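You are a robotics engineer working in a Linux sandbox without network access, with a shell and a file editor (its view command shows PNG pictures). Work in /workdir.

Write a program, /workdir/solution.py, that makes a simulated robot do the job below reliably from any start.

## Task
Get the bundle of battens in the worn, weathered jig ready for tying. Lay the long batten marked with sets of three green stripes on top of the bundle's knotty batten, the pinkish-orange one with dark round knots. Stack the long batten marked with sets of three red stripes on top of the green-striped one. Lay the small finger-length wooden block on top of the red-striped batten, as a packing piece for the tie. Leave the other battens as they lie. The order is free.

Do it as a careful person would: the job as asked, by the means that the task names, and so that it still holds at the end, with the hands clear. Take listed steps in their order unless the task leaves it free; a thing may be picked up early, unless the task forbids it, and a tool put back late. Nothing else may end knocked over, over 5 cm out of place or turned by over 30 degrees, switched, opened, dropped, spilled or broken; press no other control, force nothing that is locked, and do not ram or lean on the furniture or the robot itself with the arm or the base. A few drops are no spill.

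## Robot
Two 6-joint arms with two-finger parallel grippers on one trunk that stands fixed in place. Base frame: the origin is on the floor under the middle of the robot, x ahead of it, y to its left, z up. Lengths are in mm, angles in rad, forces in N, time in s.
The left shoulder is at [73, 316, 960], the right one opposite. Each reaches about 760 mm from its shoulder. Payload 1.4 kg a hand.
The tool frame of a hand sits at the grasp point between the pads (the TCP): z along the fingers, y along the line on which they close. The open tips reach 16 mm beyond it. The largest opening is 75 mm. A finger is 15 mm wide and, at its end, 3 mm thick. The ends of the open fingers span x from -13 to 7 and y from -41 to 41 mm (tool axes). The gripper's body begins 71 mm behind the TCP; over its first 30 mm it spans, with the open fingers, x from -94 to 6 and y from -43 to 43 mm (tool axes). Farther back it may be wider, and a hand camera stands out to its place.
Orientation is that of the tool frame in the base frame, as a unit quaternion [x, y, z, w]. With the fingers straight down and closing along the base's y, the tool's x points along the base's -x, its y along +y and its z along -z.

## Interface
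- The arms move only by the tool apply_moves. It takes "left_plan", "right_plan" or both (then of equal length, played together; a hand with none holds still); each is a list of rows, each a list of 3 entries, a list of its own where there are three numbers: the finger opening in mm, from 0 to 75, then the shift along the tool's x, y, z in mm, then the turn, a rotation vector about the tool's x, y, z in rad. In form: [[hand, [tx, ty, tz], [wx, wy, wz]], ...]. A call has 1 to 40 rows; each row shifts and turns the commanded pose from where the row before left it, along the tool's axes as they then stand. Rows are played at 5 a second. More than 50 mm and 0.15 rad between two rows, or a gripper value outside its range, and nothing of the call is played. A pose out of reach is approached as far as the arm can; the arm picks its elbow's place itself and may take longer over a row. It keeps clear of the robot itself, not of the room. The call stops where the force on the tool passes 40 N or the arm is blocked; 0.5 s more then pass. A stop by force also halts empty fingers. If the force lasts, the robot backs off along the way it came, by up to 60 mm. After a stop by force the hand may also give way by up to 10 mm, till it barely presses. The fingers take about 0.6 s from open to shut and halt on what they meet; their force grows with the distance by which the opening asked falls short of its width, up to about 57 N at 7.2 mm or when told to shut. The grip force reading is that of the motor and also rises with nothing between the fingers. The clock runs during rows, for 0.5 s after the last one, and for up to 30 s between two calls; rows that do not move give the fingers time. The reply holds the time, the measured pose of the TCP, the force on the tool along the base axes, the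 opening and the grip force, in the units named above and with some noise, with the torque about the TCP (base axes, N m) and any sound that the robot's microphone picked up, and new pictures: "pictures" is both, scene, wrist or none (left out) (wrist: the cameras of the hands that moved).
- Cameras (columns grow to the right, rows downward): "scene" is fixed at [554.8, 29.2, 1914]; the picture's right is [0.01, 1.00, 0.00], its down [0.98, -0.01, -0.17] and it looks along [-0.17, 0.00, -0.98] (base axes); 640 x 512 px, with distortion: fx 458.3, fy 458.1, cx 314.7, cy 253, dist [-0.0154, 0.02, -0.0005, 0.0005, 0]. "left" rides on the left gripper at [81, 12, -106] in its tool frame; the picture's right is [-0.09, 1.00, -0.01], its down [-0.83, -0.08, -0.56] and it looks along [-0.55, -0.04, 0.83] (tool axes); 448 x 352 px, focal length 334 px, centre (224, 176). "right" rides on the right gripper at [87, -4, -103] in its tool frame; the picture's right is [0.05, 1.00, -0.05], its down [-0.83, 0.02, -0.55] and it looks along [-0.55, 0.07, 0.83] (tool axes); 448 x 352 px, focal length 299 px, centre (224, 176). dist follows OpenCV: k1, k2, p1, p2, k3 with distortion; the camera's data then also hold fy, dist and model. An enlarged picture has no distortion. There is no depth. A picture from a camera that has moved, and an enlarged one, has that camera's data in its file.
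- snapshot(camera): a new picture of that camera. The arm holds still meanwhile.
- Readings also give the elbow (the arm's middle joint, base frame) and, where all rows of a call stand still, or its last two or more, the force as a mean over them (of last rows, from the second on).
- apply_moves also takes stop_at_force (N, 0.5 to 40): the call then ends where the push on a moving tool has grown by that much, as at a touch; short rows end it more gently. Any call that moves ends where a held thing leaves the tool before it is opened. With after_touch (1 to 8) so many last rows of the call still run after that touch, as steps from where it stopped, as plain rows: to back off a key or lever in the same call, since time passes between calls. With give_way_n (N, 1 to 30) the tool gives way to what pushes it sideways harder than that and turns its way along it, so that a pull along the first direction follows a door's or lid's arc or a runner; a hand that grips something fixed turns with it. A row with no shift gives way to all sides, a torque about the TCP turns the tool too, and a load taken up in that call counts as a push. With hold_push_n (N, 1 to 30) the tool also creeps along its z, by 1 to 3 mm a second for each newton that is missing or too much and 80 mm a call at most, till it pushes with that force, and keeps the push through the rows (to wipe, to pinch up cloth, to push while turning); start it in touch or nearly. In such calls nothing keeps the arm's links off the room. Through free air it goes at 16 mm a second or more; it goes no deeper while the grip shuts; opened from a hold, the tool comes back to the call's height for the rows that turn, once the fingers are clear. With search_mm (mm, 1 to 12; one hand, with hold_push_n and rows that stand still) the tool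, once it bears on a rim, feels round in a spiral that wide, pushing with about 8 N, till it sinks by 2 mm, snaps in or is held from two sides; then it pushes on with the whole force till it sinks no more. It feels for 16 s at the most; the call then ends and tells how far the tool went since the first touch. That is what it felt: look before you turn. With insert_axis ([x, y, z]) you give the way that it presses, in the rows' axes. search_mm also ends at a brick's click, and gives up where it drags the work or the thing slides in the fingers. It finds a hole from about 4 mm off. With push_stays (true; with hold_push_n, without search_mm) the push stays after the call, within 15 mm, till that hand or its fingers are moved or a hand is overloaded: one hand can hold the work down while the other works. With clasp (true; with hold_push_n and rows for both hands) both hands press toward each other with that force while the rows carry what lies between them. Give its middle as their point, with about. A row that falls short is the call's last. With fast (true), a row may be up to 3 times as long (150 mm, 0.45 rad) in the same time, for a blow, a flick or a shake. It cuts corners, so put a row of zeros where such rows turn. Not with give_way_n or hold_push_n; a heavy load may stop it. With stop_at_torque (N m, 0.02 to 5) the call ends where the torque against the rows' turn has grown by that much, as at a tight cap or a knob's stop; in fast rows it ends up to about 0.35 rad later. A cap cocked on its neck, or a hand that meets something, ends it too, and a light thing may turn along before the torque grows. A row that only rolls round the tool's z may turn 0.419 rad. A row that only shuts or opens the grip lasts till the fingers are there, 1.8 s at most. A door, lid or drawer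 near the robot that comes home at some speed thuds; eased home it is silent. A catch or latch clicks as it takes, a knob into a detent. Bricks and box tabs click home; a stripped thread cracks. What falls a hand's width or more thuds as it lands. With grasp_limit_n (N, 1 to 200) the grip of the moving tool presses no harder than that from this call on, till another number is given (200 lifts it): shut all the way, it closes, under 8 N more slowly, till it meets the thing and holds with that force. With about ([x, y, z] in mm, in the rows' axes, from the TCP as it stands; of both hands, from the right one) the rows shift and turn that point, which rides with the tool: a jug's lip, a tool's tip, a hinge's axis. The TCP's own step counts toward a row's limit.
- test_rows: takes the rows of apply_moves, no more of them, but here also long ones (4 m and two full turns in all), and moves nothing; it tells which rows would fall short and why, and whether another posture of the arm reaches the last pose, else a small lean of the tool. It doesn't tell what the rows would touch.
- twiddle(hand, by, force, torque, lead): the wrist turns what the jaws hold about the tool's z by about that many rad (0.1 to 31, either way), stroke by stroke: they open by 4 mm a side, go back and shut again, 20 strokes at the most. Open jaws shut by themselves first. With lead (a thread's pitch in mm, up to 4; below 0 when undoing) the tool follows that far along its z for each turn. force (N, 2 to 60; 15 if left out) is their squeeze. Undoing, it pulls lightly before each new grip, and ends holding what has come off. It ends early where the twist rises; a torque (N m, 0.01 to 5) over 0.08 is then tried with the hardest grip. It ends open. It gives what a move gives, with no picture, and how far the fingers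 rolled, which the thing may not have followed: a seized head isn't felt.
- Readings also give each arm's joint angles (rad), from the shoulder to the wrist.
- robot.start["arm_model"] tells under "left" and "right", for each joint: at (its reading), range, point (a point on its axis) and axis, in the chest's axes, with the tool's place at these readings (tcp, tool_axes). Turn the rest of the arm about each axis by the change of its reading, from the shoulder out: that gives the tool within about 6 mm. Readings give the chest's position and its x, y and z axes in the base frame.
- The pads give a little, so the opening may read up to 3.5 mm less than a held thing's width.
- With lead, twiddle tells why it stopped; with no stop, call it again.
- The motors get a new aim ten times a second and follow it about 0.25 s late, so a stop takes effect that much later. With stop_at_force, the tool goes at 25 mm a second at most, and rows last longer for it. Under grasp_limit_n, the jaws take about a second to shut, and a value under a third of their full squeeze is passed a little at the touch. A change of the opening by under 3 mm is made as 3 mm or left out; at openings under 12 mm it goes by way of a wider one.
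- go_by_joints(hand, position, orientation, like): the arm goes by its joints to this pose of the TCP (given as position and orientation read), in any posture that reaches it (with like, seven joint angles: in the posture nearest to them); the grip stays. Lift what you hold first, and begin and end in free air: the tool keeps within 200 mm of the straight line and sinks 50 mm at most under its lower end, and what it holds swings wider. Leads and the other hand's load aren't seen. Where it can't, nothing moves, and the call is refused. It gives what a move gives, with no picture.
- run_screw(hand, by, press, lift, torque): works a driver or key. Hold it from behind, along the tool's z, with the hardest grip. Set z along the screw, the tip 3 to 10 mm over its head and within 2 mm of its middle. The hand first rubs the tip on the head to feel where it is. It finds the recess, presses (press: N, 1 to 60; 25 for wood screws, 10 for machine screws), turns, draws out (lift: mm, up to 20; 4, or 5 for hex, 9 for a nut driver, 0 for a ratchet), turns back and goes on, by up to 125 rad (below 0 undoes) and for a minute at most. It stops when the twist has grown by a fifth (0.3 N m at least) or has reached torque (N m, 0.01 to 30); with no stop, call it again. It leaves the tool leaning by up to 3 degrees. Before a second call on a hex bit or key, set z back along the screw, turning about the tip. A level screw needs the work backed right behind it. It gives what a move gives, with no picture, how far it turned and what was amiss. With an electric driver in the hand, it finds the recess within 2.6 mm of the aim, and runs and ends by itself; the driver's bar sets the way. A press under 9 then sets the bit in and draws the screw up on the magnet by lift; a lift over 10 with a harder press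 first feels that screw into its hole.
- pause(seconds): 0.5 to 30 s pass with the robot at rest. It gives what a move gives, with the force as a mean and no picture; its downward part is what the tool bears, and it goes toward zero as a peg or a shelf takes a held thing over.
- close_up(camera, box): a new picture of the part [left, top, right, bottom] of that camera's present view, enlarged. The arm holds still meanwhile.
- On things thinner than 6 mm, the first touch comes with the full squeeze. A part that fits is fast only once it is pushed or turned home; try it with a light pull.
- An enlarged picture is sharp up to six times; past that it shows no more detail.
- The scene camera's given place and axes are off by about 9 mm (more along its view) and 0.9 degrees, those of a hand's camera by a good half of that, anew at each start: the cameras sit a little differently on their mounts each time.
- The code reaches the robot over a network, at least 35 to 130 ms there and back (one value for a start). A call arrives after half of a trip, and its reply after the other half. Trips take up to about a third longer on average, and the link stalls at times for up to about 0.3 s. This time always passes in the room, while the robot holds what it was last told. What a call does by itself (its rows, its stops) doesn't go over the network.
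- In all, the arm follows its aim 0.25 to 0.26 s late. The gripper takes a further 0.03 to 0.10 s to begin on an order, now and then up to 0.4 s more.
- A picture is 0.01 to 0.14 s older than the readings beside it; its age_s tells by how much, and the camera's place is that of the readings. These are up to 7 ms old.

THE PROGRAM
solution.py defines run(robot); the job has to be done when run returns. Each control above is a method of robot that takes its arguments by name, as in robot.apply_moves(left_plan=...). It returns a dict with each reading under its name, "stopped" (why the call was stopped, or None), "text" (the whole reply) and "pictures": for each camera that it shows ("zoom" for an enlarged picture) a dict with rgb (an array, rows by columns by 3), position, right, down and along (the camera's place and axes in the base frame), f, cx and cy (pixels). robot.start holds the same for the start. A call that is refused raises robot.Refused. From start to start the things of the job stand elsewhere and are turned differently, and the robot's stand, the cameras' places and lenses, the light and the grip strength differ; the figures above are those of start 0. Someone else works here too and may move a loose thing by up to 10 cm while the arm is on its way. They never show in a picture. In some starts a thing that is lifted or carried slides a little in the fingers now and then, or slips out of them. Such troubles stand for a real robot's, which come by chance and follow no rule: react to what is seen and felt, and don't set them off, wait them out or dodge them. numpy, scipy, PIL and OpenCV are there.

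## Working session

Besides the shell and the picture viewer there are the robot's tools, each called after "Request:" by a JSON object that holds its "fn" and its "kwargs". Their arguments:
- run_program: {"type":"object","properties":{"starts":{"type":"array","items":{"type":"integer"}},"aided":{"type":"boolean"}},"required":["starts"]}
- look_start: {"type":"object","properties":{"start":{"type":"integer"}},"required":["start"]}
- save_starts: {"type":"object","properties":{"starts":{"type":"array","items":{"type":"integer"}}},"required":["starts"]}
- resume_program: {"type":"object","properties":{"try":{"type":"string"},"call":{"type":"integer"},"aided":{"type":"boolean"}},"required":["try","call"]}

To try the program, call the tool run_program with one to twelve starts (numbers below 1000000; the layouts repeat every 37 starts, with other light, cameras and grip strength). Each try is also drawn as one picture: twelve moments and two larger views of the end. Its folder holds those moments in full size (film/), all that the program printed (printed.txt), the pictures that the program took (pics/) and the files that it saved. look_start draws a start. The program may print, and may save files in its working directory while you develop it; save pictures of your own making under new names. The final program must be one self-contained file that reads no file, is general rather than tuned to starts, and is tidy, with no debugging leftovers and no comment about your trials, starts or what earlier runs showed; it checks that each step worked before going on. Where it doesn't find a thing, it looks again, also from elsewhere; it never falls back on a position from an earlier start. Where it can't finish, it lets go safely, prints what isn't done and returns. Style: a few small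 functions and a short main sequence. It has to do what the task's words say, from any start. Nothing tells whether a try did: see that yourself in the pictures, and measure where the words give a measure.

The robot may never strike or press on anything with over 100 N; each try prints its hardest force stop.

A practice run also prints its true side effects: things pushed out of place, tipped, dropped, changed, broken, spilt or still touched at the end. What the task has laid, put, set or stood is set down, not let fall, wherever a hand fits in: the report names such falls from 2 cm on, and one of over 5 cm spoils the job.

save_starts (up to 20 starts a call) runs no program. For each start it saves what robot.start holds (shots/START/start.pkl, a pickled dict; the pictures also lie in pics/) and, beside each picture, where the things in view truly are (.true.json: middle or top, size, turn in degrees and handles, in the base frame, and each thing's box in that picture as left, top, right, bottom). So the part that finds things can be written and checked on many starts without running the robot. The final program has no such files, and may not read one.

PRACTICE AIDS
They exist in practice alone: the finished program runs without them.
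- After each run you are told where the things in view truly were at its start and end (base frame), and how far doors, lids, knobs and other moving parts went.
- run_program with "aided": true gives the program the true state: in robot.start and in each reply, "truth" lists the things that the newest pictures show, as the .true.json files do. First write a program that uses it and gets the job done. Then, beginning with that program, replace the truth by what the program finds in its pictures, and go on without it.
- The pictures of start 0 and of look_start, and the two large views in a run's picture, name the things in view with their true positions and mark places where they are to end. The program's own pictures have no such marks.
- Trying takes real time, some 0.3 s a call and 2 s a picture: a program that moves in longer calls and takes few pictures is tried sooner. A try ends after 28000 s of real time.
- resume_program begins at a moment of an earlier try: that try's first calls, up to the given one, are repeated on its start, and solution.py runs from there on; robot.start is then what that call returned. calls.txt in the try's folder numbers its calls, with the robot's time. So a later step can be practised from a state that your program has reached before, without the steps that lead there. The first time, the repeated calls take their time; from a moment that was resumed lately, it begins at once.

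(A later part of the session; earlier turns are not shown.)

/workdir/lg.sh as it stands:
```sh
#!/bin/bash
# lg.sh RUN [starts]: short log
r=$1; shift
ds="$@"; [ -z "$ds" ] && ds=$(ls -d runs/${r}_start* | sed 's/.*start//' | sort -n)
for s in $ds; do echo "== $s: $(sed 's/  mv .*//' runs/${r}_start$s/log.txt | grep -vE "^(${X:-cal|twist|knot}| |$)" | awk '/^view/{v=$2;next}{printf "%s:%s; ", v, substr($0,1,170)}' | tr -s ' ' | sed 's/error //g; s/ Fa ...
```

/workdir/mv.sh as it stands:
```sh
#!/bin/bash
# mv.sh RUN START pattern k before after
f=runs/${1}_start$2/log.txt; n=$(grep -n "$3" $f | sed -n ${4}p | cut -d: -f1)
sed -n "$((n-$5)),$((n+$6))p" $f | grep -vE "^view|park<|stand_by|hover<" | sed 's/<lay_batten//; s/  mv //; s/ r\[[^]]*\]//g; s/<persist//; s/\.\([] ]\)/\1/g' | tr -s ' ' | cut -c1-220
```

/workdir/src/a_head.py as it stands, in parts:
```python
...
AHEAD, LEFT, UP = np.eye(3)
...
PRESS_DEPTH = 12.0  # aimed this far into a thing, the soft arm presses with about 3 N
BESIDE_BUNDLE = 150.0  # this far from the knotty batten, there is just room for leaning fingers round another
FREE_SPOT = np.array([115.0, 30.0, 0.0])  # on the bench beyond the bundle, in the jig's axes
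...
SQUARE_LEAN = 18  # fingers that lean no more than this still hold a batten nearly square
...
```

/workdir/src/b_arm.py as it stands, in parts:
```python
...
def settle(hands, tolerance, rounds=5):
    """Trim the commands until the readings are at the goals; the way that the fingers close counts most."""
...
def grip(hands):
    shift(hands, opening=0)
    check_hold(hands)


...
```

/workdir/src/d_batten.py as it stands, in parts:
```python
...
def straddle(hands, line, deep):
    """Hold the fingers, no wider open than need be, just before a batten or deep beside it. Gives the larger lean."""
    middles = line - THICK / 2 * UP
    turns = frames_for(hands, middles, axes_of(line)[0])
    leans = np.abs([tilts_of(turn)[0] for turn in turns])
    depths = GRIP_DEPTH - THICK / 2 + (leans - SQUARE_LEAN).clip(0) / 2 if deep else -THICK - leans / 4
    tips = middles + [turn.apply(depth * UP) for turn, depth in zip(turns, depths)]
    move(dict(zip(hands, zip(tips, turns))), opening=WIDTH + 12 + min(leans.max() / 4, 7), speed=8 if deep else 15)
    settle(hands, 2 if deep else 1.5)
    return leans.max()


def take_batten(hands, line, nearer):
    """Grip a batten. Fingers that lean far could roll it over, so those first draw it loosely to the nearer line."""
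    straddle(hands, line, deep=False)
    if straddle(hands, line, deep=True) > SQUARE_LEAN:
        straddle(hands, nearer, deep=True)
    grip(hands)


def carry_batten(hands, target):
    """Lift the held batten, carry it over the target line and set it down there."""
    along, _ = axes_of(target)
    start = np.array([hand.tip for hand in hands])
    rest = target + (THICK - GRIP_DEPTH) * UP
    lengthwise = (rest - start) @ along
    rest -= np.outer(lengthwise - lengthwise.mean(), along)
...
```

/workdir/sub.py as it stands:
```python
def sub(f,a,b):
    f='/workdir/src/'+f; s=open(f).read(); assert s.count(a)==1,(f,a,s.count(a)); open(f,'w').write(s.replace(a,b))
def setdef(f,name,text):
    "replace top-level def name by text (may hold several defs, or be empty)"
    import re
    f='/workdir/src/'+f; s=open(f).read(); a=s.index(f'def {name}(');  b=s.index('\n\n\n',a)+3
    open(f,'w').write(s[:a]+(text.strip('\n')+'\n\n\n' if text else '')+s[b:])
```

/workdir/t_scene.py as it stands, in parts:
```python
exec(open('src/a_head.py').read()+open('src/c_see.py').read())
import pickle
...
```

Request:
{"fn": "run_program", "kwargs": {"starts": [354,391,364,368,40,310]}}

```text
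start 354: the program ran to its end; ended at 373 s after 237 calls; force stops 0; side effects: none; picture: runs/051_start354/film.png
truly, at the start (base frame, mm): green-marked batten middle [525.0, 460.0, 889.0], turned -87.0 degrees; knotty batten middle [457.0, 444.0, 867.0], turned -88.0 degrees; red-marked batten middle [632.0, 495.0, 845.0], turned -84.0 degrees; short batten end middle [542.0, -304.0, 785.0], turned 55.0 degrees; wooden batten middle [457.0, 448.0, 845.0], turned -88.0 degrees; wooden batten middle [490.0, 449.0, 867.0], turned -88.0 degrees; wooden batten middle [522.0, 461.0, 867.0], turned -88.0 degrees; wooden batten middle [523.0, 443.0, 845.0], turned -88.0 degrees
truly, at the end (base frame, mm): green-marked batten middle [458.0, 460.0, 889.0], turned -88.0 degrees; knotty batten middle [457.0, 444.0, 867.0], turned -88.0 degrees; red-marked batten middle [461.0, 459.0, 911.0], turned -89.0 degrees; short batten end middle [463.0, 463.0, 933.0], turned -89.0 degrees; wooden batten middle [457.0, 448.0, 845.0], turned -88.0 degrees; wooden batten middle [490.0, 449.0, 867.0], turned -88.0 degrees; wooden batten middle [490.0, 445.0, 845.0], turned -88.0 degrees; wooden batten middle [521.0, 461.0, 867.0], turned -88.0 degrees; wooden batten middle [522.0, 443.0, 845.0], turned -88.0 degrees

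start 391: the program ran to its end; ended at 476 s after 288 calls; force stops 0; side effects: none; picture: runs/051_start391/film.png
truly, at the start (base frame, mm): green-marked batten middle [525.0, 460.0, 881.0], turned -87.0 degrees; knotty batten middle [457.0, 444.0, 859.0], turned -88.0 degrees; red-marked batten middle [632.0, 495.0, 837.0], turned -84.0 degrees; short batten end middle [542.0, -304.0, 777.0], turned 55.0 degrees; wooden batten middle [457.0, 448.0, 837.0], turned -88.0 degrees; wooden batten middle [490.0, 449.0, 859.0], turned -88.0 degrees; wooden batten middle [490.0, 445.0, 837.0], turned -88.0 degrees; wooden batten middle [522.0, 461.0, 859.0], turned -88.0 degrees; wooden batten middle [523.0, 443.0, 837.0], turned -88.0 degrees
truly, at the end (base frame, mm): green-marked batten middle [456.0, 458.0, 881.0], turned -88.0 degrees; knotty batten middle [456.0, 444.0, 859.0], turned -88.0 degrees; red-marked batten middle [454.0, 458.0, 903.0], turned -88.0 degrees; short batten end middle [454.0, 456.0, 925.0], turned -88.0 degrees; wooden batten middle [457.0, 448.0, 837.0], turned -88.0 degrees; wooden batten middle [488.0, 449.0, 859.0], turned -88.0 degrees; wooden batten middle [490.0, 445.0, 837.0], turned -88.0 degrees; wooden batten middle [521.0, 461.0, 859.0], turned -88.0 degrees; wooden batten middle [522.0, 443.0, 837.0], turned -88.0 degrees

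start 364: the program ran to its end; ended at 451 s after 260 calls; force stops 0; side effects: none; picture: runs/051_start364/film.png
truly, at the start (base frame, mm): green-marked batten middle [471.0, 453.0, 892.0], turned -85.0 degrees; knotty batten middle [404.0, 434.0, 870.0], turned -85.0 degrees; red-marked batten middle [569.0, 537.0, 848.0], turned -82.0 degrees; short batten end middle [533.0, -157.0, 788.0], turned -49.0 degrees; wooden batten middle [404.0, 438.0, 848.0], turned -85.0 degrees; wooden batten middle [437.0, 440.0, 870.0], turned -85.0 degrees; wooden batten middle [468.0, 454.0, 870.0], turned -85.0 degrees; wooden batten middle [470.0, 436.0, 848.0], turned -85.0 degrees
truly, at the end (base frame, mm): green-marked batten middle [405.0, 447.0, 892.0], turned -86.0 degrees; knotty batten middle [404.0, 434.0, 870.0], turned -85.0 degrees; red-marked batten middle [405.0, 444.0, 914.0], turned -86.0 degrees; short batten end middle [407.0, 449.0, 936.0], turned 95.0 degrees; wooden batten middle [404.0, 438.0, 848.0], turned -85.0 degrees; wooden batten middle [436.0, 440.0, 870.0], turned -85.0 degrees; wooden batten middle [437.0, 437.0, 848.0], turned -85.0 degrees; wooden batten middle [468.0, 455.0, 870.0], turned -85.0 degrees; wooden batten middle [471.0, 437.0, 848.0], turned -85.0 degrees

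start 368: the program ran to its end; ended at 485 s after 311 calls; force stops 0; side effects: none; picture: runs/051_start368/film.png
truly, at the start (base frame, mm): green-marked batten middle [565.0, 368.0, 884.0], turned -96.0 degrees; knotty batten middle [495.0, 362.0, 862.0], turned -97.0 degrees; red-marked batten middle [697.0, 378.0, 840.0], turned -101.0 degrees; short batten end middle [418.0, -215.0, 780.0], turned 42.0 degrees; wooden batten middle [496.0, 366.0, 840.0], turned -97.0 degrees; wooden batten middle [528.0, 362.0, 862.0], turned -97.0 degrees; wooden batten middle [528.0, 359.0, 840.0], turned -97.0 degrees; wooden batten middle [562.0, 370.0, 862.0], turned -97.0 degrees; wooden batten middle [560.0, 351.0, 840.0], turned -97.0 degrees
truly, at the end (base frame, mm): green-marked batten middle [498.0, 377.0, 884.0], turned -97.0 degrees; knotty batten middle [495.0, 362.0, 862.0], turned -97.0 degrees; red-marked batten middle [495.0, 376.0, 906.0], turned -96.0 degrees; short batten end middle [494.0, 379.0, 928.0], turned -95.0 degrees; wooden batten middle [496.0, 366.0, 840.0], turned -97.0 degrees; wooden batten middle [528.0, 362.0, 862.0], turned -97.0 degrees; wooden batten middle [562.0, 370.0, 862.0], turned -97.0 degrees

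start 40: the program ran to its end; ended at 487 s after 306 calls; force stops 0; side effects: none; picture: runs/051_start40/film.png
truly, at the start (base frame, mm): green-marked batten middle [616.0, 349.0, 886.0], turned -93.0 degrees; knotty batten middle [547.0, 339.0, 864.0], turned -93.0 degrees; red-marked batten middle [685.0, 354.0, 842.0], turned -94.0 degrees; short batten end middle [591.0, -581.0, 782.0], turned -101.0 degrees; wooden batten middle [547.0, 343.0, 842.0], turned -93.0 degrees; wooden batten middle [580.0, 341.0, 864.0], turned -93.0 degrees; wooden batten middle [580.0, 338.0, 842.0], turned -93.0 degrees; wooden batten middle [613.0, 351.0, 864.0], turned -93.0 degrees; wooden batten middle [612.0, 332.0, 842.0], turned -93.0 degrees
truly, at the end (base frame, mm): green-marked batten middle [544.0, 355.0, 886.0], turned -93.0 degrees; knotty batten middle [545.0, 339.0, 864.0], turned -93.0 degrees; red-marked batten middle [546.0, 351.0, 908.0], turned -93.0 degrees; short batten end middle [514.0, -158.0, 930.0], turned 87.0 degrees; wooden batten middle [547.0, 343.0, 842.0], turned -93.0 degrees

start 310: the program ran to its end; ended at 413 s after 262 calls; force stops 0; side effects: none; picture: runs/051_start310/film.png
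truly, at the start (base frame, mm): green-marked batten middle [505.0, 460.0, 889.0], turned -89.0 degrees; knotty batten middle [436.0, 446.0, 867.0], turned -90.0 degrees; red-marked batten middle [585.0, 493.0, 845.0], turned -87.0 degrees; short batten end middle [486.0, -172.0, 785.0], turned 53.0 degrees; wooden batten middle [436.0, 450.0, 845.0], turned -90.0 degrees; wooden batten middle [469.0, 450.0, 867.0], turned -90.0 degrees; wooden batten middle [469.0, 447.0, 845.0], turned -90.0 degrees; wooden batten middle [502.0, 461.0, 867.0], turned -90.0 degrees; wooden batten middle [502.0, 443.0, 845.0], turned -90.0 degrees
truly, at the end (base frame, mm): green-marked batten middle [437.0, 463.0, 889.0], turned -90.0 degrees; knotty batten middle [436.0, 446.0, 867.0], turned -90.0 degrees; red-marked batten middle [437.0, 459.0, 911.0], turned -90.0 degrees; short batten end middle [438.0, 459.0, 933.0], turned -90.0 degrees; wooden batten middle [436.0, 450.0, 845.0], turned -90.0 degrees; wooden batten middle [469.0, 450.0, 867.0], turned -90.0 degrees; wooden batten middle [469.0, 447.0, 845.0], turned -90.0 degrees; wooden batten middle [502.0, 461.0, 867.0], turned -90.0 degrees; wooden batten middle [502.0, 443.0, 845.0], turned -90.0 degrees
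```

```bash
cd /workdir && X='cal|knot|gap |way|seat|block|relook|twist' N=800 ./lg.sh 051; ./mv.sh 051 391 "error red" 1 0 26;  ./mv.sh 051 368 "error red" 1 0 16
```

```text
== 40: 37:green [66.2 71.5] [ 0.1 -0. ]; 37:gaps [31.8, 31.8] [15, 14]; 39:green [-2. -2.5] [0.4 1.2]; 45:red [141.7 131. ] [-67. -67.1]; 45:lay_batten: a hand is held up; 51:red [145.2 137. ] [-67.1 -67.4]; 51:lay_batten: a hand is held up; 57:red [148.7 140.5] [-66.7 -67.6]; 57:lay_batten: a hand is held up; 66:red [155.7 144.6] [-65.9 -67.1]; 66:gaps [38.0, 37.6] [29, 24]; 68:red [ 0.7 -0.5] [-1.2 -0. ]; 73:place_block: a place is out of reach; 82:The block lies near the red-striped batten's end, where the left hand cannot take it on.; 
== 310: 37:green [66.5 71.3] [-0.5 -0.1]; 37:gaps [32.0, 32.0] [0, 0]; 39:green [-1.5 -3. ] [-0.1 0.4]; 45:red [146.1 175.9] [-65.1 -67.4]; 45:gaps [32.0, 32.0] [15, 17]; 47:red [ 1. -0.5] [-0.7 -0.1]; 54:pinched 31.3; 
== 354: 37:green [65.3 72.6] [-0.1 0. ]; 37:gaps [31.9, 31.9] [13, 12]; 39:green [ 0. -2.] [-0.3 0.3]; 45:red [173.4 209.2] [-63.2 -66.3]; 45:gaps [31.9, 34.3] [21, 31]; 45:stopped in row 3 (left hand): the held thing left the tool; the commanded pose is now the measured one; 45:lay_batten: a move was stopped: stopped in row 3 (left hand): the held thing left the tool; the commanded pose is now the measured one; 51:red [ 2.6 -2.7] [-0.5 -0.6]; 
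== 364: 37:green [66.4 71.2] [-0.2 -0.3]; 37:gaps [31.7, 32.5] [4, 4]; 39:green [ 0. -1.9] [-0.1 1.1]; 45:red [169.2 199.3] [-64.9 -69.9]; 45:gaps [31.7, 33.8] [18, 26]; 47:red [ 0.2 -2.5] [-0.7 -0.8]; 53:pinched 31.5; 
== 368: 37:green [66.5 72. ] [ 1.1 -0.2]; 37:gaps [31.8, 32.1] [4, 4]; 39:green [-1. -1.4] [1.8 1.1]; 45:red [198.3 157.5] [-65. -67.6]; 45:lay_batten: a hand is held up; 51:red [177.2 147.5] [-65.2 -67.8]; 51:gaps [31.8, 31.8] [23, 18]; 53:red [ 0.5 -4. ] [-0.5 -0.7]; 53:gaps [31.8, 31.9] [0, 0]; 55:red [-1.8 -1. ] [-0.4 -0.6]; 
== 391: 37:green [65.5 71. ] [-0.3 0.1]; 37:gaps [31.9, 31.9] [13, 12]; 39:green [-2.5 -2.5] [-0. 0.9]; 45:red [178. 209.8] [-64.4 -66.2]; 45:lay_batten: a hand is held up; 51:red [156. 169.9] [-65. -67.4]; 51:gaps [32.2, 33.9] [18, 31]; 53:red [ 0.5 -4.5] [-0.5 -0.9]; 53:gaps [31.9, 31.9] [0, 0]; 55:red [-0.7 -0.2] [-0.5 -0.8]; 
error red [178 209.8] [-64.4 -66.2]
straddle<take_batten | l [627 508 861] e[ 0.6 -1 1.8] t[0 0 0] ln-24 g50.7 | r [669 -34 860] e[-2 -1.8 -8 ] t[0 0 0] ln-42 g50.7
shift<settle<straddle | l [627 508 861] e[-2.2 -1.4 -6.8] t[-0 1 -1] ln-24 g50.7 | r [669 -34 860] e[-1.1 -1.7 -6 ] t[1 1 6] ln-42 g50.7
shift<settle<straddle | l [627 508 861] e[0.5 0.1 1.5] t[1 2 4] ln-24 g50.7 | r [669 -34 860] e[-0.9 -1.2 -4.3] t[ 2 3 10] ln-42 g50.7
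shift<settle<straddle | l [627 508 861] e[ 0.9 -0.3 1.6] t[1 2 2] ln-24 g50.7 | r [669 -34 860] e[ 0.3 -0.9 0.1] t[ 3 3 13] ln-42 g50.7
shift<settle<straddle | l [627 508 861] e[-0.7 -0.3 -1.6] t[0 2 1] ln-24 g50.7 | r [669 -34 860] e[-0.4 0.3 0.2] t[ 3 4 13] ln-42 g50.7
straddle<take_batten | l [640 518 830] e[-2.4 -1.2 3.9] t[0 2 1] ln-24 g50.7 | r [699 -18 825] e[ 1.2 2.7 25.7] t[ 3 4 13] ln-42 g50.7
shift<settle<straddle | l [640 518 830] e[0.8 0.8 2.3] t[ 2 3 -1] ln-24 g50.7 | r [699 -18 825] e[1.9 3.3 1.8] t[ 2 2 -5] ln-42 g50.7
shift<settle<straddle | l [640 518 830] e[0.8 1 0.6] t[ 1 2 -3] ln-24 g50.7 | r [699 -18 825] e[2.8 2.9 0.8] t[ 1 -0 -6] ln-42 g50.7
shift<settle<straddle | l [640 518 830] e[ 0.9 0.6 -1.7] t[ 1 1 -3] ln-24 g50.7 | r [699 -18 825] e[0.7 0.9 2 ] t[-1 -2 -7] ln-42 g50.7
straddle<take_batten | l [611 516 833] e[ 8.2 -1.4 -8.3] t[ 1 1 -3] ln-18 g51.0 | r [633 -23 829] e[10.5 -2.9 7.8] t[-1 -2 -7] ln-28 g51.0
shift<settle<straddle | l [611 516 833] e[ 4 -1.8 -4.2] t[-5 2 2] ln-18 g51.0 | r [633 -23 829] e[ 9.8 -2.9 5.9] t[ -9 -0 -12] ln-28 g50.4
shift<settle<straddle | l [611 516 833] e[ 3.1 -1.3 -3.2] t[-8 4 5] ln-18 g51.0 | r [633 -23 829] e[ 9.3 -2.7 5.8] t[-10 2 -15] ln-28 g50.4
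shift<settle<straddle | l [611 516 833] e[ 0 -0.4 -0.2] t[-10 5 8] ln-18 g51.0 | r [633 -23 829] e[ 9.2 -2.4 5.9] t[-10 4 -15] ln-28 g50.4
shift<settle<straddle | l [611 516 833] e[ 0 -0.4 -0.2] t[-10 5 8] ln-18 g51.0 | r [633 -23 829] e[ 9.1 -2.1 5.8] t[-10 5 -15] ln-28 g50.4
shift<settle<straddle | l [611 516 833] e[ 0.1 -0.4 -0.2] t[-10 5 8] ln-18 g51.0 | r [633 -23 829] e[ 9.2 -1.7 5.6] t[-10 7 -15] ln-28 g50.4
lay_batten: a hand is held up
error red [198.3 157.5] [-65 -67.6]
straddle<take_batten | l [683 386 865] e[-0.2 0.1 -1.3] t[0 0 0] ln-30 g50.8 | r [ 586 -136 862] e[-2.1 -0.2 4.2] t[0 0 0] ln-18 g51.0
shift<settle<straddle | l [683 386 865] e[-0 -1.3 -0.9] t[ 0 -0 1] ln-30 g50.8 | r [ 586 -136 862] e[ 0 -0.1 2.2] t[ 1 0 -3] ln-18 g51.0
straddle<take_batten | l [703 393 832] e[1.4 0.5 6.8] t[ 0 -0 1] ln-30 g50.8 | r [ 597 -130 834] e[-0.7 -0.5 2 ] t[ 1 0 -3] ln-18 g51.0
shift<settle<straddle | l [703 393 832] e[-0.1 -0.1 2 ] t[-1 -0 -4] ln-30 g50.8 | r [ 597 -130 834] e[1.6 0.1 0.7] t[ 2 1 -4] ln-18 g51.0
straddle<take_batten | l [652 398 835] e[18.4 -2.8 7.3] t[-1 -0 -4] ln-20 g48.0 | r [ 589 -129 834] e[ 1.4 -0.9 -12.6] t[ 2 1 -4] ln-18 g47.9
shift<settle<straddle | l [652 398 835] e[11.2 -1.8 7.7] t[-10 2 -9] ln-20 g48.0 | r [ 589 -129 834] e[ 0.5 0.2 -4.6] t[1 1 4] ln-18 g47.9
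shift<settle<straddle | l [652 398 835] e[11.3 -1.8 7.2] t[-10 3 -14] ln-20 g47.9 | r [ 589 -129 834] e[ 0.2 0.5 -1.4] t[1 1 8] ln-18 g47.9
shift<settle<straddle | l [652 398 835] e[11.1 -1.5 6.8] t[-10 4 -15] ln-20 g48.0 | r [ 589 -129 834] e[-0.8 0.4 0.7] t[0 1 9] ln-18 g47.9
shift<settle<straddle | l [652 398 835] e[11.1 -1.4 6.8] t[-10 5 -15] ln-20 g48.0 | r [ 589 -129 834] e[-0.6 0.2 0.7] t[1 0 8] ln-18 g47.9
shift<settle<straddle | l [652 398 835] e[11.1 -1.3 6.7] t[-10 6 -15] ln-20 g48.0 | r [ 589 -129 834] e[0.4 0.2 1.5] t[1 0 8] ln-18 g47.9
lay_batten: a hand is held up
```

```bash
cd /workdir && for k in 1 2 3; do ./mv.sh 051 40 "held up" $k 6 0 | sed -n '1p;6p'; done; ./mv.sh 051 40 "gaps" 2 7 22;  ./mv.sh 051 354 "gaps" 2 3 20; grep -h "straddle" runs/049_start391/log.txt | grep -v settle | sed 's/ [ert]\[[^]]*\]//g' | sed -n 3,6p
```

```text
straddle<take_batten | l [683 370 836] e[ 3.1 -0.1 16.2] t[-2 3 1] ln-26 g50.8 | r [ 649 -155 835] e[ 7.1 -1.3 14.6] t[ -3 0 -10] ln-22 g50.8
shift<settle<straddle | l [683 370 836] e[ 6.1 -0.1 14.5] t[-10 1 -15] ln-26 g50.4 | r [ 649 -155 835] e[10.7 0.2 13.8] t[-10 2 -15] ln-22 g50.4
straddle<take_batten | l [687 369 836] e[ 3.7 -1.6 12.6] t[-1 1 -2] ln-26 g50.8 | r [ 655 -156 835] e[ 2.9 -1.8 9.9] t[ 0 0 -6] ln-22 g50.8
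shift<settle<straddle | l [687 369 836] e[ 6 0.2 10.5] t[-10 3 -15] ln-26 g50.4 | r [ 655 -156 835] e[8.3 0.1 7.5] t[-10 1 -15] ln-22 g50.6
straddle<take_batten | l [691 369 836] e[ 2.2 1.1 18.2] t[ 0 3 12] ln-28 g50.8 | r [ 658 -156 834] e[ 1.1 -1.7 8.7] t[1 1 2] ln-22 g50.8
shift<settle<straddle | l [691 369 836] e[8.6 0 7.4] t[-10 -0 -15] ln-28 g50.4 | r [ 658 -156 834] e[7.5 1.7 5.8] t[-10 -0 -15] ln-22 g50.4
straddle<take_batten | l [692 369 837] e[8.9 1 3.6] t[-10 3 -11] ln-26 g50.4 | r [ 662 -157 835] e[2.2 0.3 2.7] t[-10 0 -15] ln-22 g50.6
shift<settle<straddle | l [692 369 837] e[8.7 0.7 3.6] t[-10 2 -14] ln-26 g50.4 | r [ 662 -157 835] e[2 0.5 2.6] t[-10 0 -15] ln-22 g50.6
shift<settle<straddle | l [692 369 837] e[8.6 0.1 3.4] t[-10 2 -15] ln-26 g50.4 | r [ 662 -157 835] e[2 0.5 2.6] t[-10 -0 -15] ln-22 g50.6
shift<settle<straddle | l [692 369 837] e[8.6 0.1 3.4] t[-10 2 -15] ln-26 g50.4 | r [ 662 -157 835] e[ 2.4 -0.3 2.5] t[-10 -1 -15] ln-22 g50.6
shift<settle<straddle | l [692 369 837] e[8.6 0.1 3.4] t[-10 2 -15] ln-26 g50.4 | r [ 662 -157 835] e[ 2.2 -0 2.6] t[-10 -0 -15] ln-22 g50.6
shift<settle<straddle | l [692 369 837] e[ 8.6 -0.2 3.5] t[-10 1 -15] ln-26 g50.4 | r [ 662 -157 835] e[ 2.3 -0 2.6] t[-10 -0 -15] ln-22 g50.6
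shift<grip<take_batten | l [692 369 837] e[ 7.4 -0.1 1.1] t[-10 1 -15] ln-26 g38.0 | r [ 662 -157 835] e[1.7 0.2 2.9] t[-10 -0 -15] ln-22 g37.6
gaps [38.0, 37.6] [29, 24]
reach<carry_batten | l [699 369 923] e[ -1.3 -2.3 -17.4] t[0 0 0] ln-36 g38.0 | r [ 664 -156 922] e[-3.4 -2.4 -9.6] t[0 0 0] ln-30 g37.2
shift<settle<carry_batten | l [699 369 923] e[-0.4 -0.5 -9.1] t[ 1 2 12] ln-36 g38.0 | r [ 664 -156 922] e[-1.9 -1.9 -3.8] t[2 2 7] ln-30 g37.2
shift<settle<carry_batten | l [699 369 923] e[-0.1 -0.8 -6.9] t[ 1 2 15] ln-36 g37.8 | r [ 664 -156 922] e[-1.6 -2.2 -1 ] t[4 3 9] ln-30 g37.2
shift<settle<carry_batten | l [699 369 923] e[ 0.2 -0.6 -6 ] t[ 1 3 15] ln-36 g37.8 | r [ 664 -156 922] e[-1.7 -2.1 1.7] t[ 5 5 10] ln-30 g37.2
shift<settle<carry_batten | l [699 369 923] e[ 0.6 -0.7 -6 ] t[ 1 3 15] ln-36 g37.8 | r [ 664 -156 922] e[-1.6 -2 3.5] t[6 6 9] ln-30 g37.2
reach<carry_batten | l [538 365 924] e[7.4 2.8 1.6] t[ 1 3 15] ln-4 g31.8 | r [ 515 -160 921] e[1.5 1.7 4.4] t[6 6 9] ln-4 g31.8
shift<settle<carry_batten | l [538 365 924] e[0.5 4.6 6.3] t[-4 1 14] ln-4 g31.8 | r [ 515 -160 921] e[-1.1 2.9 2.9] t[5 5 6] ln-4 g31.8
shift<settle<carry_batten | l [538 365 924] e[1.1 2.8 2.1] t[-4 -2 9] ln-4 g31.8 | r [ 515 -160 921] e[-1.4 1.1 2 ] t[6 3 4] ln-4 g31.8
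reach<carry_batten | l [538 365 913] e[ 0.9 2.9 10.7] t[-4 -2 9] ln-2 g31.8 | r [ 515 -160 910] e[0.8 0.6 9.6] t[6 3 4] ln-2 g31.8
shift<settle<carry_batten | l [538 365 913] e[0.8 1 3 ] t[-5 -4 2] ln-2 g31.8 | r [ 515 -160 910] e[ 0.6 -0.5 3.4] t[ 5 2 -3] ln-2 g31.8
shift<settle<carry_batten | l [538 365 913] e[0.9 0.9 0.7] t[-6 -5 -0] ln-2 g31.8 | r [ 515 -160 910] e[ 0.1 -0.1 1.6] t[ 5 3 -5] ln-2 g31.8
shift<settle<carry_batten | l [538 365 913] e[0.5 0.8 0.5] t[-6 -6 -1] ln-2 g31.8 | r [ 515 -160 910] e[ 0.1 -0.2 1.6] t[ 5 3 -6] ln-2 g31.8
shift<set_down<carry_batten | l [538 365 906] e[1.2 0.7 3.7] t[-6 -6 -1] ln-2 g31.8 | r [ 515 -160 903] e[ 0.6 -0.1 4.6] t[ 5 3 -6] ln-2 g31.8
shift<set_down<carry_batten | l [538 365 906] e[0.6 1.7 2.6] t[-6 -6 -1] ln-2 g45.8 | r [ 515 -160 903] e[2.1 0.6 1 ] t[ 5 3 -6] ln-2 g45.8
reach<carry_batten | l [536 356 940] e[ 0.3 2.3 -10 ] t[0 0 0] ln-6 g45.8 | r [ 513 -170 937] e[-1.8 2.3 -4.4] t[0 0 0] ln-6 g45.8
error red [ 0.7 -0.5] [-1.2 -0 ]
shift<settle<straddle | l [619 517 842] e[-0.2 0.1 1.1] t[-3 2 6] ln-20 g51.0 | r [635 -22 836] e[ 7 -2.1 4 ] t[-10 7 -15] ln-28 g50.5
shift<settle<straddle | l [619 517 842] e[-1 -0.2 3.8] t[-3 2 5] ln-20 g50.8 | r [635 -22 836] e[ 6.7 -1.4 4.2] t[-10 9 -15] ln-28 g50.8
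shift<grip<take_batten | l [619 517 842] e[-0.8 0.4 14.2] t[-3 2 5] ln-20 g31.9 | r [635 -22 836] e[ 4.6 0.5 11 ] t[-10 9 -15] ln-28 g34.3
gaps [31.9, 34.3] [21, 31]
reach<carry_batten | l [618 517 928] e[ 4.2 -2.3 -12.5] t[0 0 0] ln-26 g31.6 | r [639 -22 919] e[ -7.6 -4.7 -17.2] t[0 0 0] ln-36 g32.9
shift<settle<carry_batten | l [618 517 928] e[4.1 0.3 1.8] t[-3 2 9] ln-26 g31.6 | r [639 -22 919] e[-5.2 -0.9 4.7] t[ 5 3 12] ln-36 g32.7
shift<settle<carry_batten | l [618 517 928] e[3.2 2.3 1.8] t[-6 1 7] ln-26 g31.6 | r [639 -22 919] e[-1.9 0.7 3.8] t[9 4 9] ln-36 g32.4
reach<carry_batten | l [468 476 924] e[3.2 4.4 6.2] t[-6 1 7] ln-4 g31.6 | r [482 -63 924] e[ 2.7 1.5 -3 ] t[9 4 9] ln-4 g31.9
shift<settle<carry_batten | l [468 476 924] e[1.4 2.8 7.3] t[-8 -2 3] ln-4 g31.6 | r [482 -63 924] e[0.2 0.5 0.6] t[ 7 3 11] ln-4 g31.9
shift<settle<carry_batten | l [468 476 924] e[0.9 2.5 8.1] t[-9 -4 -2] ln-4 g31.6 | r [482 -63 924] e[-0.1 0.2 2.5] t[ 7 2 10] ln-4 g31.9
stopped in row 3 (left hand): the held thing left the tool; the commanded pose is now the measured oneshift<settle<carry_batten | l [468 476 924] e[-1.8 1 8.3] t[0 0 0] ln-4 g0.0 | r [482 -63 924] e[-1 0.4 -3 ] t[0 0 0] 
lay_batten: a move was stopped: stopped in row 3 (left hand): the held thing left the tool; the commanded pose is now the measured one
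shift<let_go<park | r [481 -63 896] e[-0.7 -0.3 15.7] t[0 0 0] ln-1 g31.9
shift<let_go<park | r [481 -63 871] e[-0.9 -0 40.1] t[0 0 0] ln-1 g31.9
  mv reach<straddle<lay_batten | l [623. 507. 863.] ln-36 g50.7 | r [ 681. -113.  862.] ln-36 g50.7
  mv reach<straddle<lay_batten | l [647. 521. 828.] ln-36 g50.7 | r [705. -99. 827.] ln-36 g50.7
  mv reach<straddle<lay_batten | l [594. 503. 862.] ln-14 g48.7 | r [ 601. -118.  862.] ln-14 g48.7
  mv reach<straddle<lay_batten | l [601. 511. 834.] ln-14 g48.7 | r [ 607. -110.  834.] ln-14 g48.7
```

```bash
cd /workdir && cat > ed.py <<'EOF'
from sub import *
sub('d_batten.py','''    settle(hands, 2 if deep else 1.5)
''','')
setdef('d_batten.py','take_batten','''
def take_batten(hands, line, nearer):
    """Grip a batten. Fingers that lean far could roll it over, so those first draw it loosely toward a nearer line."""
    for deep, tolerance in ((False, 1.5), (True, 2)):
        lean = straddle(hands, line, deep)
        settle(hands, tolerance)
    if lean > SQUARE_LEAN:
        straddle(hands, nearer, deep=True)
        lags = np.array([hand.tip - hand.goal[0] for hand in hands]) @ AHEAD
        print('lags', lean, lags)  # DBG
        straddle(hands, nearer + np.outer(lags + 4, AHEAD), deep=True)
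        settle(hands, 2)
    grip(hands)
''')
sub('a_head.py','BESIDE_BUNDLE = 150.0  # this far from the knotty batten, there is just room for leaning fingers round another','BESIDE_BUNDLE = 138.0  # this far from the knotty batten, there is just room for the fingers round another')
EOF
python ed.py && ./build.sh
```

```text
1029 solution.py
```

Request:
{"fn": "run_program", "kwargs": {"starts": [354,391,428,401,405,368]}}

```text
start 354: the program ran to its end; ended at 370 s after 232 calls; force stops 0; side effects: none; picture: runs/052_start354/film.png
truly, at the start (base frame, mm): green-marked batten middle [525.0, 460.0, 889.0], turned -87.0 degrees; knotty batten middle [457.0, 444.0, 867.0], turned -88.0 degrees; red-marked batten middle [632.0, 495.0, 845.0], turned -84.0 degrees; short batten end middle [542.0, -304.0, 785.0], turned 55.0 degrees; wooden batten middle [457.0, 448.0, 845.0], turned -88.0 degrees; wooden batten middle [490.0, 449.0, 867.0], turned -88.0 degrees; wooden batten middle [522.0, 461.0, 867.0], turned -88.0 degrees; wooden batten middle [523.0, 443.0, 845.0], turned -88.0 degrees
truly, at the end (base frame, mm): green-marked batten middle [455.0, 460.0, 889.0], turned -88.0 degrees; knotty batten middle [457.0, 444.0, 867.0], turned -88.0 degrees; red-marked batten middle [460.0, 458.0, 911.0], turned -88.0 degrees; short batten end middle [460.0, 459.0, 933.0], turned -89.0 degrees; wooden batten middle [457.0, 448.0, 845.0], turned -88.0 degrees; wooden batten middle [489.0, 449.0, 867.0], turned -88.0 degrees; wooden batten middle [490.0, 445.0, 845.0], turned -88.0 degrees; wooden batten middle [520.0, 461.0, 867.0], turned -88.0 degrees; wooden batten middle [522.0, 443.0, 845.0], turned -88.0 degrees

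start 391: the program ran to its end; ended at 390 s after 234 calls; force stops 0; side effects: none; picture: runs/052_start391/film.png
truly, at the start (base frame, mm): green-marked batten middle [525.0, 460.0, 881.0], turned -87.0 degrees; knotty batten middle [457.0, 444.0, 859.0], turned -88.0 degrees; red-marked batten middle [632.0, 495.0, 837.0], turned -84.0 degrees; short batten end middle [542.0, -304.0, 777.0], turned 55.0 degrees; wooden batten middle [457.0, 448.0, 837.0], turned -88.0 degrees; wooden batten middle [490.0, 449.0, 859.0], turned -88.0 degrees; wooden batten middle [490.0, 445.0, 837.0], turned -88.0 degrees; wooden batten middle [522.0, 461.0, 859.0], turned -88.0 degrees; wooden batten middle [523.0, 443.0, 837.0], turned -88.0 degrees
truly, at the end (base frame, mm): green-marked batten middle [458.0, 458.0, 881.0], turned -88.0 degrees; knotty batten middle [457.0, 444.0, 859.0], turned -88.0 degrees; red-marked batten middle [461.0, 456.0, 903.0], turned -88.0 degrees; short batten end middle [461.0, 459.0, 925.0], turned -88.0 degrees; wooden batten middle [457.0, 448.0, 837.0], turned -88.0 degrees; wooden batten middle [488.0, 449.0, 859.0], turned -88.0 degrees; wooden batten middle [490.0, 445.0, 837.0], turned -88.0 degrees; wooden batten middle [521.0, 461.0, 859.0], turned -88.0 degrees; wooden batten middle [522.0, 443.0, 837.0], turned -88.0 degrees

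start 428: the program ran to its end; ended at 366 s after 230 calls; force stops 0; side effects: none; picture: runs/052_start428/film.png
truly, at the start (base frame, mm): green-marked batten middle [525.0, 460.0, 880.0], turned -87.0 degrees; knotty batten middle [457.0, 444.0, 858.0], turned -88.0 degrees; red-marked batten middle [632.0, 495.0, 836.0], turned -84.0 degrees; short batten end middle [542.0, -304.0, 776.0], turned 55.0 degrees; wooden batten middle [457.0, 448.0, 836.0], turned -88.0 degrees; wooden batten middle [490.0, 449.0, 858.0], turned -88.0 degrees; wooden batten middle [490.0, 445.0, 836.0], turned -88.0 degrees; wooden batten middle [522.0, 461.0, 858.0], turned -88.0 degrees; wooden batten middle [523.0, 443.0, 836.0], turned -88.0 degrees
truly, at the end (base frame, mm): green-marked batten middle [457.0, 458.0, 880.0], turned -88.0 degrees; knotty batten middle [457.0, 444.0, 858.0], turned -88.0 degrees; red-marked batten middle [456.0, 453.0, 902.0], turned -88.0 degrees; short batten end middle [454.0, 455.0, 924.0], turned -87.0 degrees; wooden batten middle [457.0, 448.0, 836.0], turned -88.0 degrees; wooden batten middle [488.0, 449.0, 858.0], turned -88.0 degrees; wooden batten middle [490.0, 445.0, 836.0], turned -88.0 degrees; wooden batten middle [520.0, 461.0, 858.0], turned -88.0 degrees; wooden batten middle [522.0, 443.0, 836.0], turned -88.0 degrees

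start 401: the program ran to its end; ended at 529 s after 318 calls; force stops 0; side effects: none; picture: runs/052_start401/film.png
truly, at the start (base frame, mm): green-marked batten middle [471.0, 453.0, 882.0], turned -85.0 degrees; knotty batten middle [404.0, 434.0, 860.0], turned -85.0 degrees; red-marked batten middle [569.0, 537.0, 838.0], turned -82.0 degrees; short batten end middle [533.0, -157.0, 778.0], turned -49.0 degrees; wooden batten middle [404.0, 438.0, 838.0], turned -85.0 degrees; wooden batten middle [437.0, 440.0, 860.0], turned -85.0 degrees; wooden batten middle [468.0, 454.0, 860.0], turned -85.0 degrees; wooden batten middle [470.0, 436.0, 838.0], turned -85.0 degrees
truly, at the end (base frame, mm): green-marked batten middle [404.0, 446.0, 882.0], turned -86.0 degrees; knotty batten middle [404.0, 434.0, 860.0], turned -85.0 degrees; red-marked batten middle [407.0, 444.0, 904.0], turned -85.0 degrees; short batten end middle [406.0, 444.0, 926.0], turned 94.0 degrees; wooden batten middle [404.0, 438.0, 838.0], turned -85.0 degrees; wooden batten middle [436.0, 440.0, 860.0], turned -85.0 degrees; wooden batten middle [437.0, 437.0, 838.0], turned -85.0 degrees; wooden batten middle [471.0, 457.0, 860.0], turned -85.0 degrees; wooden batten middle [476.0, 439.0, 838.0], turned -85.0 degrees

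start 405: the program ran to its end; ended at 516 s after 305 calls; force stops 0; side effects: none; picture: runs/052_start405/film.png
truly, at the start (base frame, mm): green-marked batten middle [565.0, 368.0, 893.0], turned -96.0 degrees; knotty batten middle [495.0, 362.0, 871.0], turned -97.0 degrees; red-marked batten middle [697.0, 378.0, 849.0], turned -101.0 degrees; short batten end middle [418.0, -215.0, 789.0], turned 42.0 degrees; wooden batten middle [496.0, 366.0, 849.0], turned -97.0 degrees; wooden batten middle [528.0, 362.0, 871.0], turned -97.0 degrees; wooden batten middle [528.0, 359.0, 849.0], turned -97.0 degrees; wooden batten middle [562.0, 370.0, 871.0], turned -97.0 degrees; wooden batten middle [560.0, 351.0, 849.0], turned -97.0 degrees
truly, at the end (base frame, mm): green-marked batten middle [497.0, 375.0, 893.0], turned -97.0 degrees; knotty batten middle [495.0, 362.0, 871.0], turned -97.0 degrees; red-marked batten middle [495.0, 370.0, 915.0], turned -97.0 degrees; short batten end middle [496.0, 371.0, 937.0], turned -97.0 degrees; wooden batten middle [496.0, 366.0, 849.0], turned -97.0 degrees; wooden batten middle [528.0, 362.0, 871.0], turned -97.0 degrees; wooden batten middle [561.0, 370.0, 871.0], turned -97.0 degrees

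start 368: the program ran to its end; ended at 529 s after 343 calls; force stops 0; side effects: none; picture: runs/052_start368/film.png
truly, at the start (base frame, mm): green-marked batten middle [565.0, 368.0, 884.0], turned -96.0 degrees; knotty batten middle [495.0, 362.0, 862.0], turned -97.0 degrees; red-marked batten middle [697.0, 378.0, 840.0], turned -101.0 degrees; short batten end middle [418.0, -215.0, 780.0], turned 42.0 degrees; wooden batten middle [496.0, 366.0, 840.0], turned -97.0 degrees; wooden batten middle [528.0, 362.0, 862.0], turned -97.0 degrees; wooden batten middle [528.0, 359.0, 840.0], turned -97.0 degrees; wooden batten middle [562.0, 370.0, 862.0], turned -97.0 degrees; wooden batten middle [560.0, 351.0, 840.0], turned -97.0 degrees
truly, at the end (base frame, mm): green-marked batten middle [496.0, 377.0, 884.0], turned -97.0 degrees; knotty batten middle [495.0, 362.0, 862.0], turned -97.0 degrees; red-marked batten middle [498.0, 376.0, 906.0], turned -97.0 degrees; short batten end middle [496.0, 372.0, 928.0], turned -96.0 degrees; wooden batten middle [496.0, 366.0, 840.0], turned -97.0 degrees; wooden batten middle [528.0, 362.0, 862.0], turned -97.0 degrees; wooden batten middle [562.0, 370.0, 862.0], turned -97.0 degrees
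```

```bash
cd /workdir && X='cal|knot|gap |way|seat|block|relook|twist' N=800 ./lg.sh 052; X='cal|knot|gap|twist|error|lags' N=1800 ./lg.sh 052 368 405 401
```

```text
== 354: 37:green [65.1 72.3] [-0.2 -0.6]; 37:gaps [31.9, 31.9] [13, 12]; 39:green [ 1. -1.5] [-0.5 0.5]; 45:red [174.1 208.9] [-64. -66.1]; 45:lags 42.0 [ 8.5 14.8]; 45:gaps [37.0, 38.3] [20, 30]; 47:red [ 0.5 -2. ] [-0.4 -1. ]; 
== 368: 37:green [66.3 72.3] [ 0.1 -0.4]; 37:gaps [31.8, 31.8] [4, 4]; 39:green [-2. -1.4] [0.8 1.1]; 45:red [199.5 158.2] [-66. -68.4]; 45:lags 30.000000000000004 [15.2 7.1]; 45:lay_batten: the fingers do not hold it; 51:red [176.7 144.6] [-66.2 -68.2]; 51:lags 26.000000000000004 [10.9 1.7]; 51:lay_batten: the fingers do not hold it; 57:red [171.6 139.5] [-66.5 -68.2]; 57:lags 24.000000000000004 [19.4 2. ]; 57:gaps [37.7, 36.5] [23, 17]; 59:red [-2.6 -3. ] [-0.6 -1.4]; 59:gaps [31.8, 31.8] [0, 0]; 61:red [ 1.3 -0. ] [-0.9 -1.4]; 
== 391: 37:green [66.2 71.5] [-0.3 0.1]; 37:gaps [31.9, 31.9] [12, 13]; 39:green [ 1. -0.5] [-0.5 0.5]; 45:red [173.2 207.6] [-63.4 -66.2]; 45:lags 42.0 [ 8.8 14.6]; 45:gaps [35.8, 38.1] [20, 31]; 47:red [ 2.5 -1. ] [-0.1 -0.8]; 
== 401: 40:green [66.9 72.7] [-1.2 0.3]; 40:gaps [31.9, 32.4] [4, 4]; 42:green [-0.5 -2. ] [-0.5 1.5]; 51:red [172.3 199. ] [-65. -68.1]; 51:lags 34.0 [13.7 19.5]; 51:gaps [31.9, 34.3] [19, 26]; 51:lay_batten: a place is out of reach; 60:red [183.4 170.8] [-64.4 -67.9]; 60:lags 30.000000000000004 [15.6 7.1]; 60:gaps [31.7, 34.3] [18, 25]; 62:red [2. 1.5] [-0.5 -0.7]; 68:pinched 31.2; 
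== 405: 37:green [65.8 71.7] [0.3 0.2]; 37:gaps [31.9, 31.9] [3, 4]; 39:green [-1.5 -1.9] [0.4 1.5]; 45:red [198. 157.7] [-64.1 -68.4]; 45:lags 29.999999999999996 [2.6 7.2]; 45:lay_batten: the fingers do not hold it; 51:red [178.9 162.4] [-64.9 -68.3]; 51:lags 26.000000000000004 [19.3 8.3]; 51:gaps [31.9, 31.9] [22, 19]; 53:red [-0.5 -1.5] [-0.2 -1.1]; 
== 428: 37:green [64. 71.2] [-0.3 0.4]; 37:gaps [31.9, 31.9] [13, 13]; 39:green [-1.5 -1. ] [-0.1 1.2]; 45:red [176.8 205.1] [-65.1 -65. ]; 45:lags 42.000000000000014 [14.2 12.8]; 45:gaps [33.3, 37.3] [18, 31]; 47:red [-0.9 0.1] [-0.6 -1. ]; 
== 368: 45:lay_batten: the fingers do not hold it; 51:lay_batten: the fingers do not hold it; 62:seat left [-1.5 -2.5 7.8]; 63:seat left [ 0. -0.1 -0.6]; 64:seat right [-0.3 2. 0.4]; 69:way75 [0. 0.] 4.0 18 0 [72. -0. 40.] hlp [ 0. -0. -20.] low 80.0; 70:block [-64. -21.] 135.0 49; 70:way75 [0. 0.] 4.0 18 0 [ 72. -21. 40.] hlp [ 0. -0. -20.] low 80.0; 71:block [-63.5 -21.5] 135.0 47; 71:way0 [179. 55.] 1.1 18 75 [-64. -25. 31.] hlp [-180. -36. -0.] low 66.0; 74:seat right [-0. -0.1 -0.4]; 74:way75 [0. 0.] 4.0 66 0 [115. -17. 79.] hlp [-90. -0. -20.] low 119.0; 75:block [94.3 48. ] 138.0 82; 75:way58.0 [0. 0.] 0.5 28 0 [94. 48. 7.] hlp [-42. -0. -28.] low 44.0; 76:relook [ 4.1 -2.6 -0. ] 82.11701202392578; 
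== 405: 45:lay_batten: the fingers do not hold it; 54:seat left [-5. -1.3 7.5]; 55:seat left [ 0.1 -0.1 -0.9]; 56:seat right [-1.2 2.3 0.2]; 57:way75 [0. 0.] 4.0 18 0 [ 72. -23. 40.] hlp [ 0. -0. -20.] low 80.0; 58:block [-67.2 -19.2] 135.0 54; 58:way0 [180. 56.] 1.3 18 75 [-65. -26. 31.] hlp [-180. -36. 0.] low 66.0; 61:seat right [ 0.5 -0.1 -0.3]; 61:way75 [0. 0.] 4.0 66 0 [115. -17. 79.] hlp [-90. -0. -20.] low 119.0; 62:block [13.6 -1.2] 151.0 78; 62:way75 [0. 0.] 4.0 18 0 [72. -1. 40.] hlp [ 0. -0. -20.] low 80.0; 63:block [9.8 0. ] 147.0 80; 63:way0 [109. 30.] 0.6 16 0 [ 6. 0. 31.] hlp [-180. -0. 30.] low 67.0; 66:seat right [0. 0.3 0.1]; 66:way75 [0. 0.] 4.0 66 0 [115. -17. 79.] hlp [-90. -0. -20.] low 119.0; 67:block [102.9 25.4] 149.0 79; 67:way58.0 [0. 0.] 0.0 18 0 [103. 25. 7.] hlp [-31. -0. -15.] low 49.0; 68:relook [ 1.7 -0.9 -0. ] 80.08983612060547; 
== 401: 51:lay_batten: a place is out of reach; 63:seat left [-6.2 -3.1 9. ]; 64:seat left [ 0. -0.1 -0.7]; 65:seat right [-1.1 1.9 -0.7]; 66:way75 [0. 0.] 4.0 22 0 [72. 90. 40.] hlp [ -0. -0. -20.] low 80.0; 67:block [-54.4 80.1] 34.0 68; 67:way75 [158. -62.] 11.9 -1 75 [-43. 82. 10.] hlp [-164. -10. 36.] low 36.0; 68:pinched 31.2; 70:seat right [-0.5 0.6 -0.5]; 70:way75 [0. 0.] 4.0 66 0 [115. -17. 79.] hlp [-90. -0. -20.] low 119.0; 71:block [80. 10.8] 11.0 80; 71:way75 [0. 0.] 4.0 32 0 [ 80. -37. 79.] hlp [-90. -0. -20.] low 119.0; 72:block [79.1 10.6] 12.0 80; 72:way58.0 [0. 0.] 1.3 32 0 [79. 11. 7.] hlp [ -3. 0. -28.] low 44.0; 73:relook [ 2. 2.5 -0. ] 82.36878204345703; 
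```

```bash
cd /workdir && ./mv.sh 052 368 "lags" 1 2 10; ./mv.sh 052 405 "lags" 1 4 8; ./mv.sh 052 401 "gaps" 2 2 12
```

```text
shift<settle<take_batten | l [701 393 830] e[ 0.9 -0.9 1.3] t[-1 0 -5] ln-30 g50.8 | r [ 598 -130 834] e[1.5 0.8 0 ] t[ 2 1 -4] ln-18 g50.8
straddle<take_batten | l [636 399 835] e[15.2 -2.8 8.9] t[-1 0 -5] ln-16 g47.9 | r [ 577 -128 834] e[ 7.1 0.2 -7.2] t[ 2 1 -4] ln-16 g47.7
lags 30.000000000000004 [15.2 7.1]
straddle<take_batten | l [656 399 834] e[ 3.6 -1 9.5] t[-1 0 -5] ln-20 g47.7 | r [ 589 -128 834] e[-0.6 0.8 -4.7] t[ 2 1 -4] ln-18 g47.7
shift<settle<take_batten | l [656 399 834] e[ 5 -0.8 8.3] t[ -3 1 -12] ln-20 g47.7 | r [ 589 -128 834] e[-0.2 0.4 -6.5] t[ 2 0 -1] ln-18 g47.7
shift<settle<take_batten | l [656 399 834] e[ 5.2 -0.1 8.2] t[ -7 1 -15] ln-20 g47.7 | r [ 589 -128 834] e[-1.4 0.1 -6.7] t[3 0 4] ln-18 g47.7
shift<settle<take_batten | l [656 399 834] e[ 5.2 -0.2 8 ] t[-10 2 -15] ln-20 g47.7 | r [ 589 -128 834] e[-1 -0.4 -2.9] t[4 0 9] ln-18 g47.7
shift<settle<take_batten | l [656 399 834] e[ 5.2 -0.2 8 ] t[-10 2 -15] ln-20 g47.9 | r [ 589 -128 834] e[ 0.5 0.1 -0.5] t[ 4 0 11] ln-18 g47.7
shift<settle<take_batten | l [656 399 834] e[ 5.2 -0.2 8 ] t[-10 2 -15] ln-20 g47.9 | r [ 589 -128 834] e[ 0.6 0.1 -0.4] t[ 4 0 11] ln-18 g47.9
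shift<grip<take_batten | l [656 399 834] e[ 1.3 2.1 16.8] t[-10 2 -15] ln-20 g0.0 | r [ 589 -128 834] e[-0.7 1 -0.7] t[ 4 0 11] ln-18 g36.5
lay_batten: the fingers do not hold it
shift<let_go<park | r [ 589 -128 809] e[-0.8 0.9 23.3] t[ 4 0 11] ln-18 g36.5
shift<settle<take_batten | l [702 392 842] e[-1 -0.4 -5.6] t[-1 2 2] ln-30 g50.7 | r [ 596 -130 843] e[-0.9 0 -4.4] t[-1 1 -3] ln-18 g50.7
shift<settle<take_batten | l [702 392 842] e[-1.2 -0.2 -3.2] t[-0 2 5] ln-30 g50.7 | r [ 596 -130 843] e[-0.9 -0.1 -4.9] t[-0 1 -0] ln-18 g50.7
shift<settle<take_batten | l [702 392 842] e[-1.3 -0 -1.8] t[1 2 8] ln-30 g50.7 | r [ 596 -130 843] e[-2.4 -0.7 -5.1] t[0 1 3] ln-18 g50.7
straddle<take_batten | l [638 398 846] e[ 2.6 -0.3 2.2] t[1 2 8] ln-18 g47.9 | r [ 576 -128 843] e[ 7.2 -3.3 2.1] t[0 1 3] ln-18 g47.9
lags 29.999999999999996 [2.6 7.2]
straddle<take_batten | l [645 398 846] e[ 2.1 0.7 15 ] t[1 2 8] ln-18 g47.9 | r [ 587 -128 843] e[ 1.5 -0.9 9.8] t[0 1 3] ln-18 g47.9
shift<settle<take_batten | l [645 398 846] e[0.4 0.5 3.2] t[-1 2 -3] ln-18 g47.9 | r [ 587 -128 843] e[-0.8 0.4 1.8] t[-1 1 -4] ln-18 g47.9
shift<grip<take_batten | l [645 398 846] e[0.4 0.5 3 ] t[-1 2 -3] ln-18 g0.0 | r [ 587 -128 843] e[4 2 8.8] t[-1 1 -4] ln-18 g31.9
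lay_batten: the fingers do not hold it
shift<let_go<park | r [ 587 -128 818] e[10.2 2.8 32.6] t[-1 1 -4] ln-18 g31.9
straddle<take_batten | l [549 547 835] e[ 0.8 1.7 -0.5] t[ 2 0 -6] ln-18 g50.9 | r [603 17 830] e[-1.4 -0.3 0.2] t[-2 1 -7] ln-26 g50.9
shift<grip<take_batten | l [549 547 835] e[0.3 2.2 4.9] t[ 2 0 -6] ln-18 g31.9 | r [603 17 830] e[-2 -0.2 3.6] t[-2 1 -7] ln-26 g34.3
gaps [31.9, 34.3] [19, 26]
reach<carry_batten | l [549 550 922] e[11.2 2.3 12.1] t[0 0 0] ln-18 g31.9 | r [602 17 915] e[ -9.7 -0.1 -19.4] t[0 0 0] ln-32 g34.1
shift<settle<carry_batten | l [549 550 922] e[ 6.1 -4.6 -5.4] t[-8 -2 -8] ln-18 g31.9 | r [602 17 915] e[-10.6 -8.4 -5.1] t[ 7 0 14] ln-32 g33.8
shift<settle<carry_batten | l [549 550 922] e[ 6.1 -4.6 -5.4] t[-10 2 -5] ln-18 g31.9 | r [602 17 915] e[-10.6 -8.4 -5.1] t[10 6 15] ln-32 g33.8
lay_batten: a place is out of reach
shift<let_go<park | l [549 550 897] e[5.6 0.3 0.9] t[-10 2 -5] ln-18 g31.9 | r [602 17 890] e[-6 -2.7 4.2] t[10 6 15] ln-32 g33.6
shift<let_go<park | l [549 550 872] e[5.7 2.7 1.8] t[-10 2 -5] ln-18 g31.9 | r [602 17 865] e[-3.9 -0.2 -0.5] t[10 6 15] ln-32 g33.6
shift<let_go<park | l [549 550 847] e[4.3 2.9 9.4] t[-10 2 -5] ln-18 g31.9 | r [602 17 840] e[-3.9 0.3 5.3] t[10 6 15] ln-32 g33.6
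shift<let_go<park | l [549 550 822] e[ 8.4 4.6 21.5] t[-10 2 -5] ln-18 g31.9 | r [602 17 815] e[-1.1 1.9 19.6] t[10 6 15] ln-32 g33.6
shift<let_go<park | l [549 550 797] e[20 8.9 45.7] t[-10 2 -5] ln-18 g31.9 | r [602 17 790] e[ 9.2 5.9 44.2] t[10 6 15] ln-32 g33.8
```

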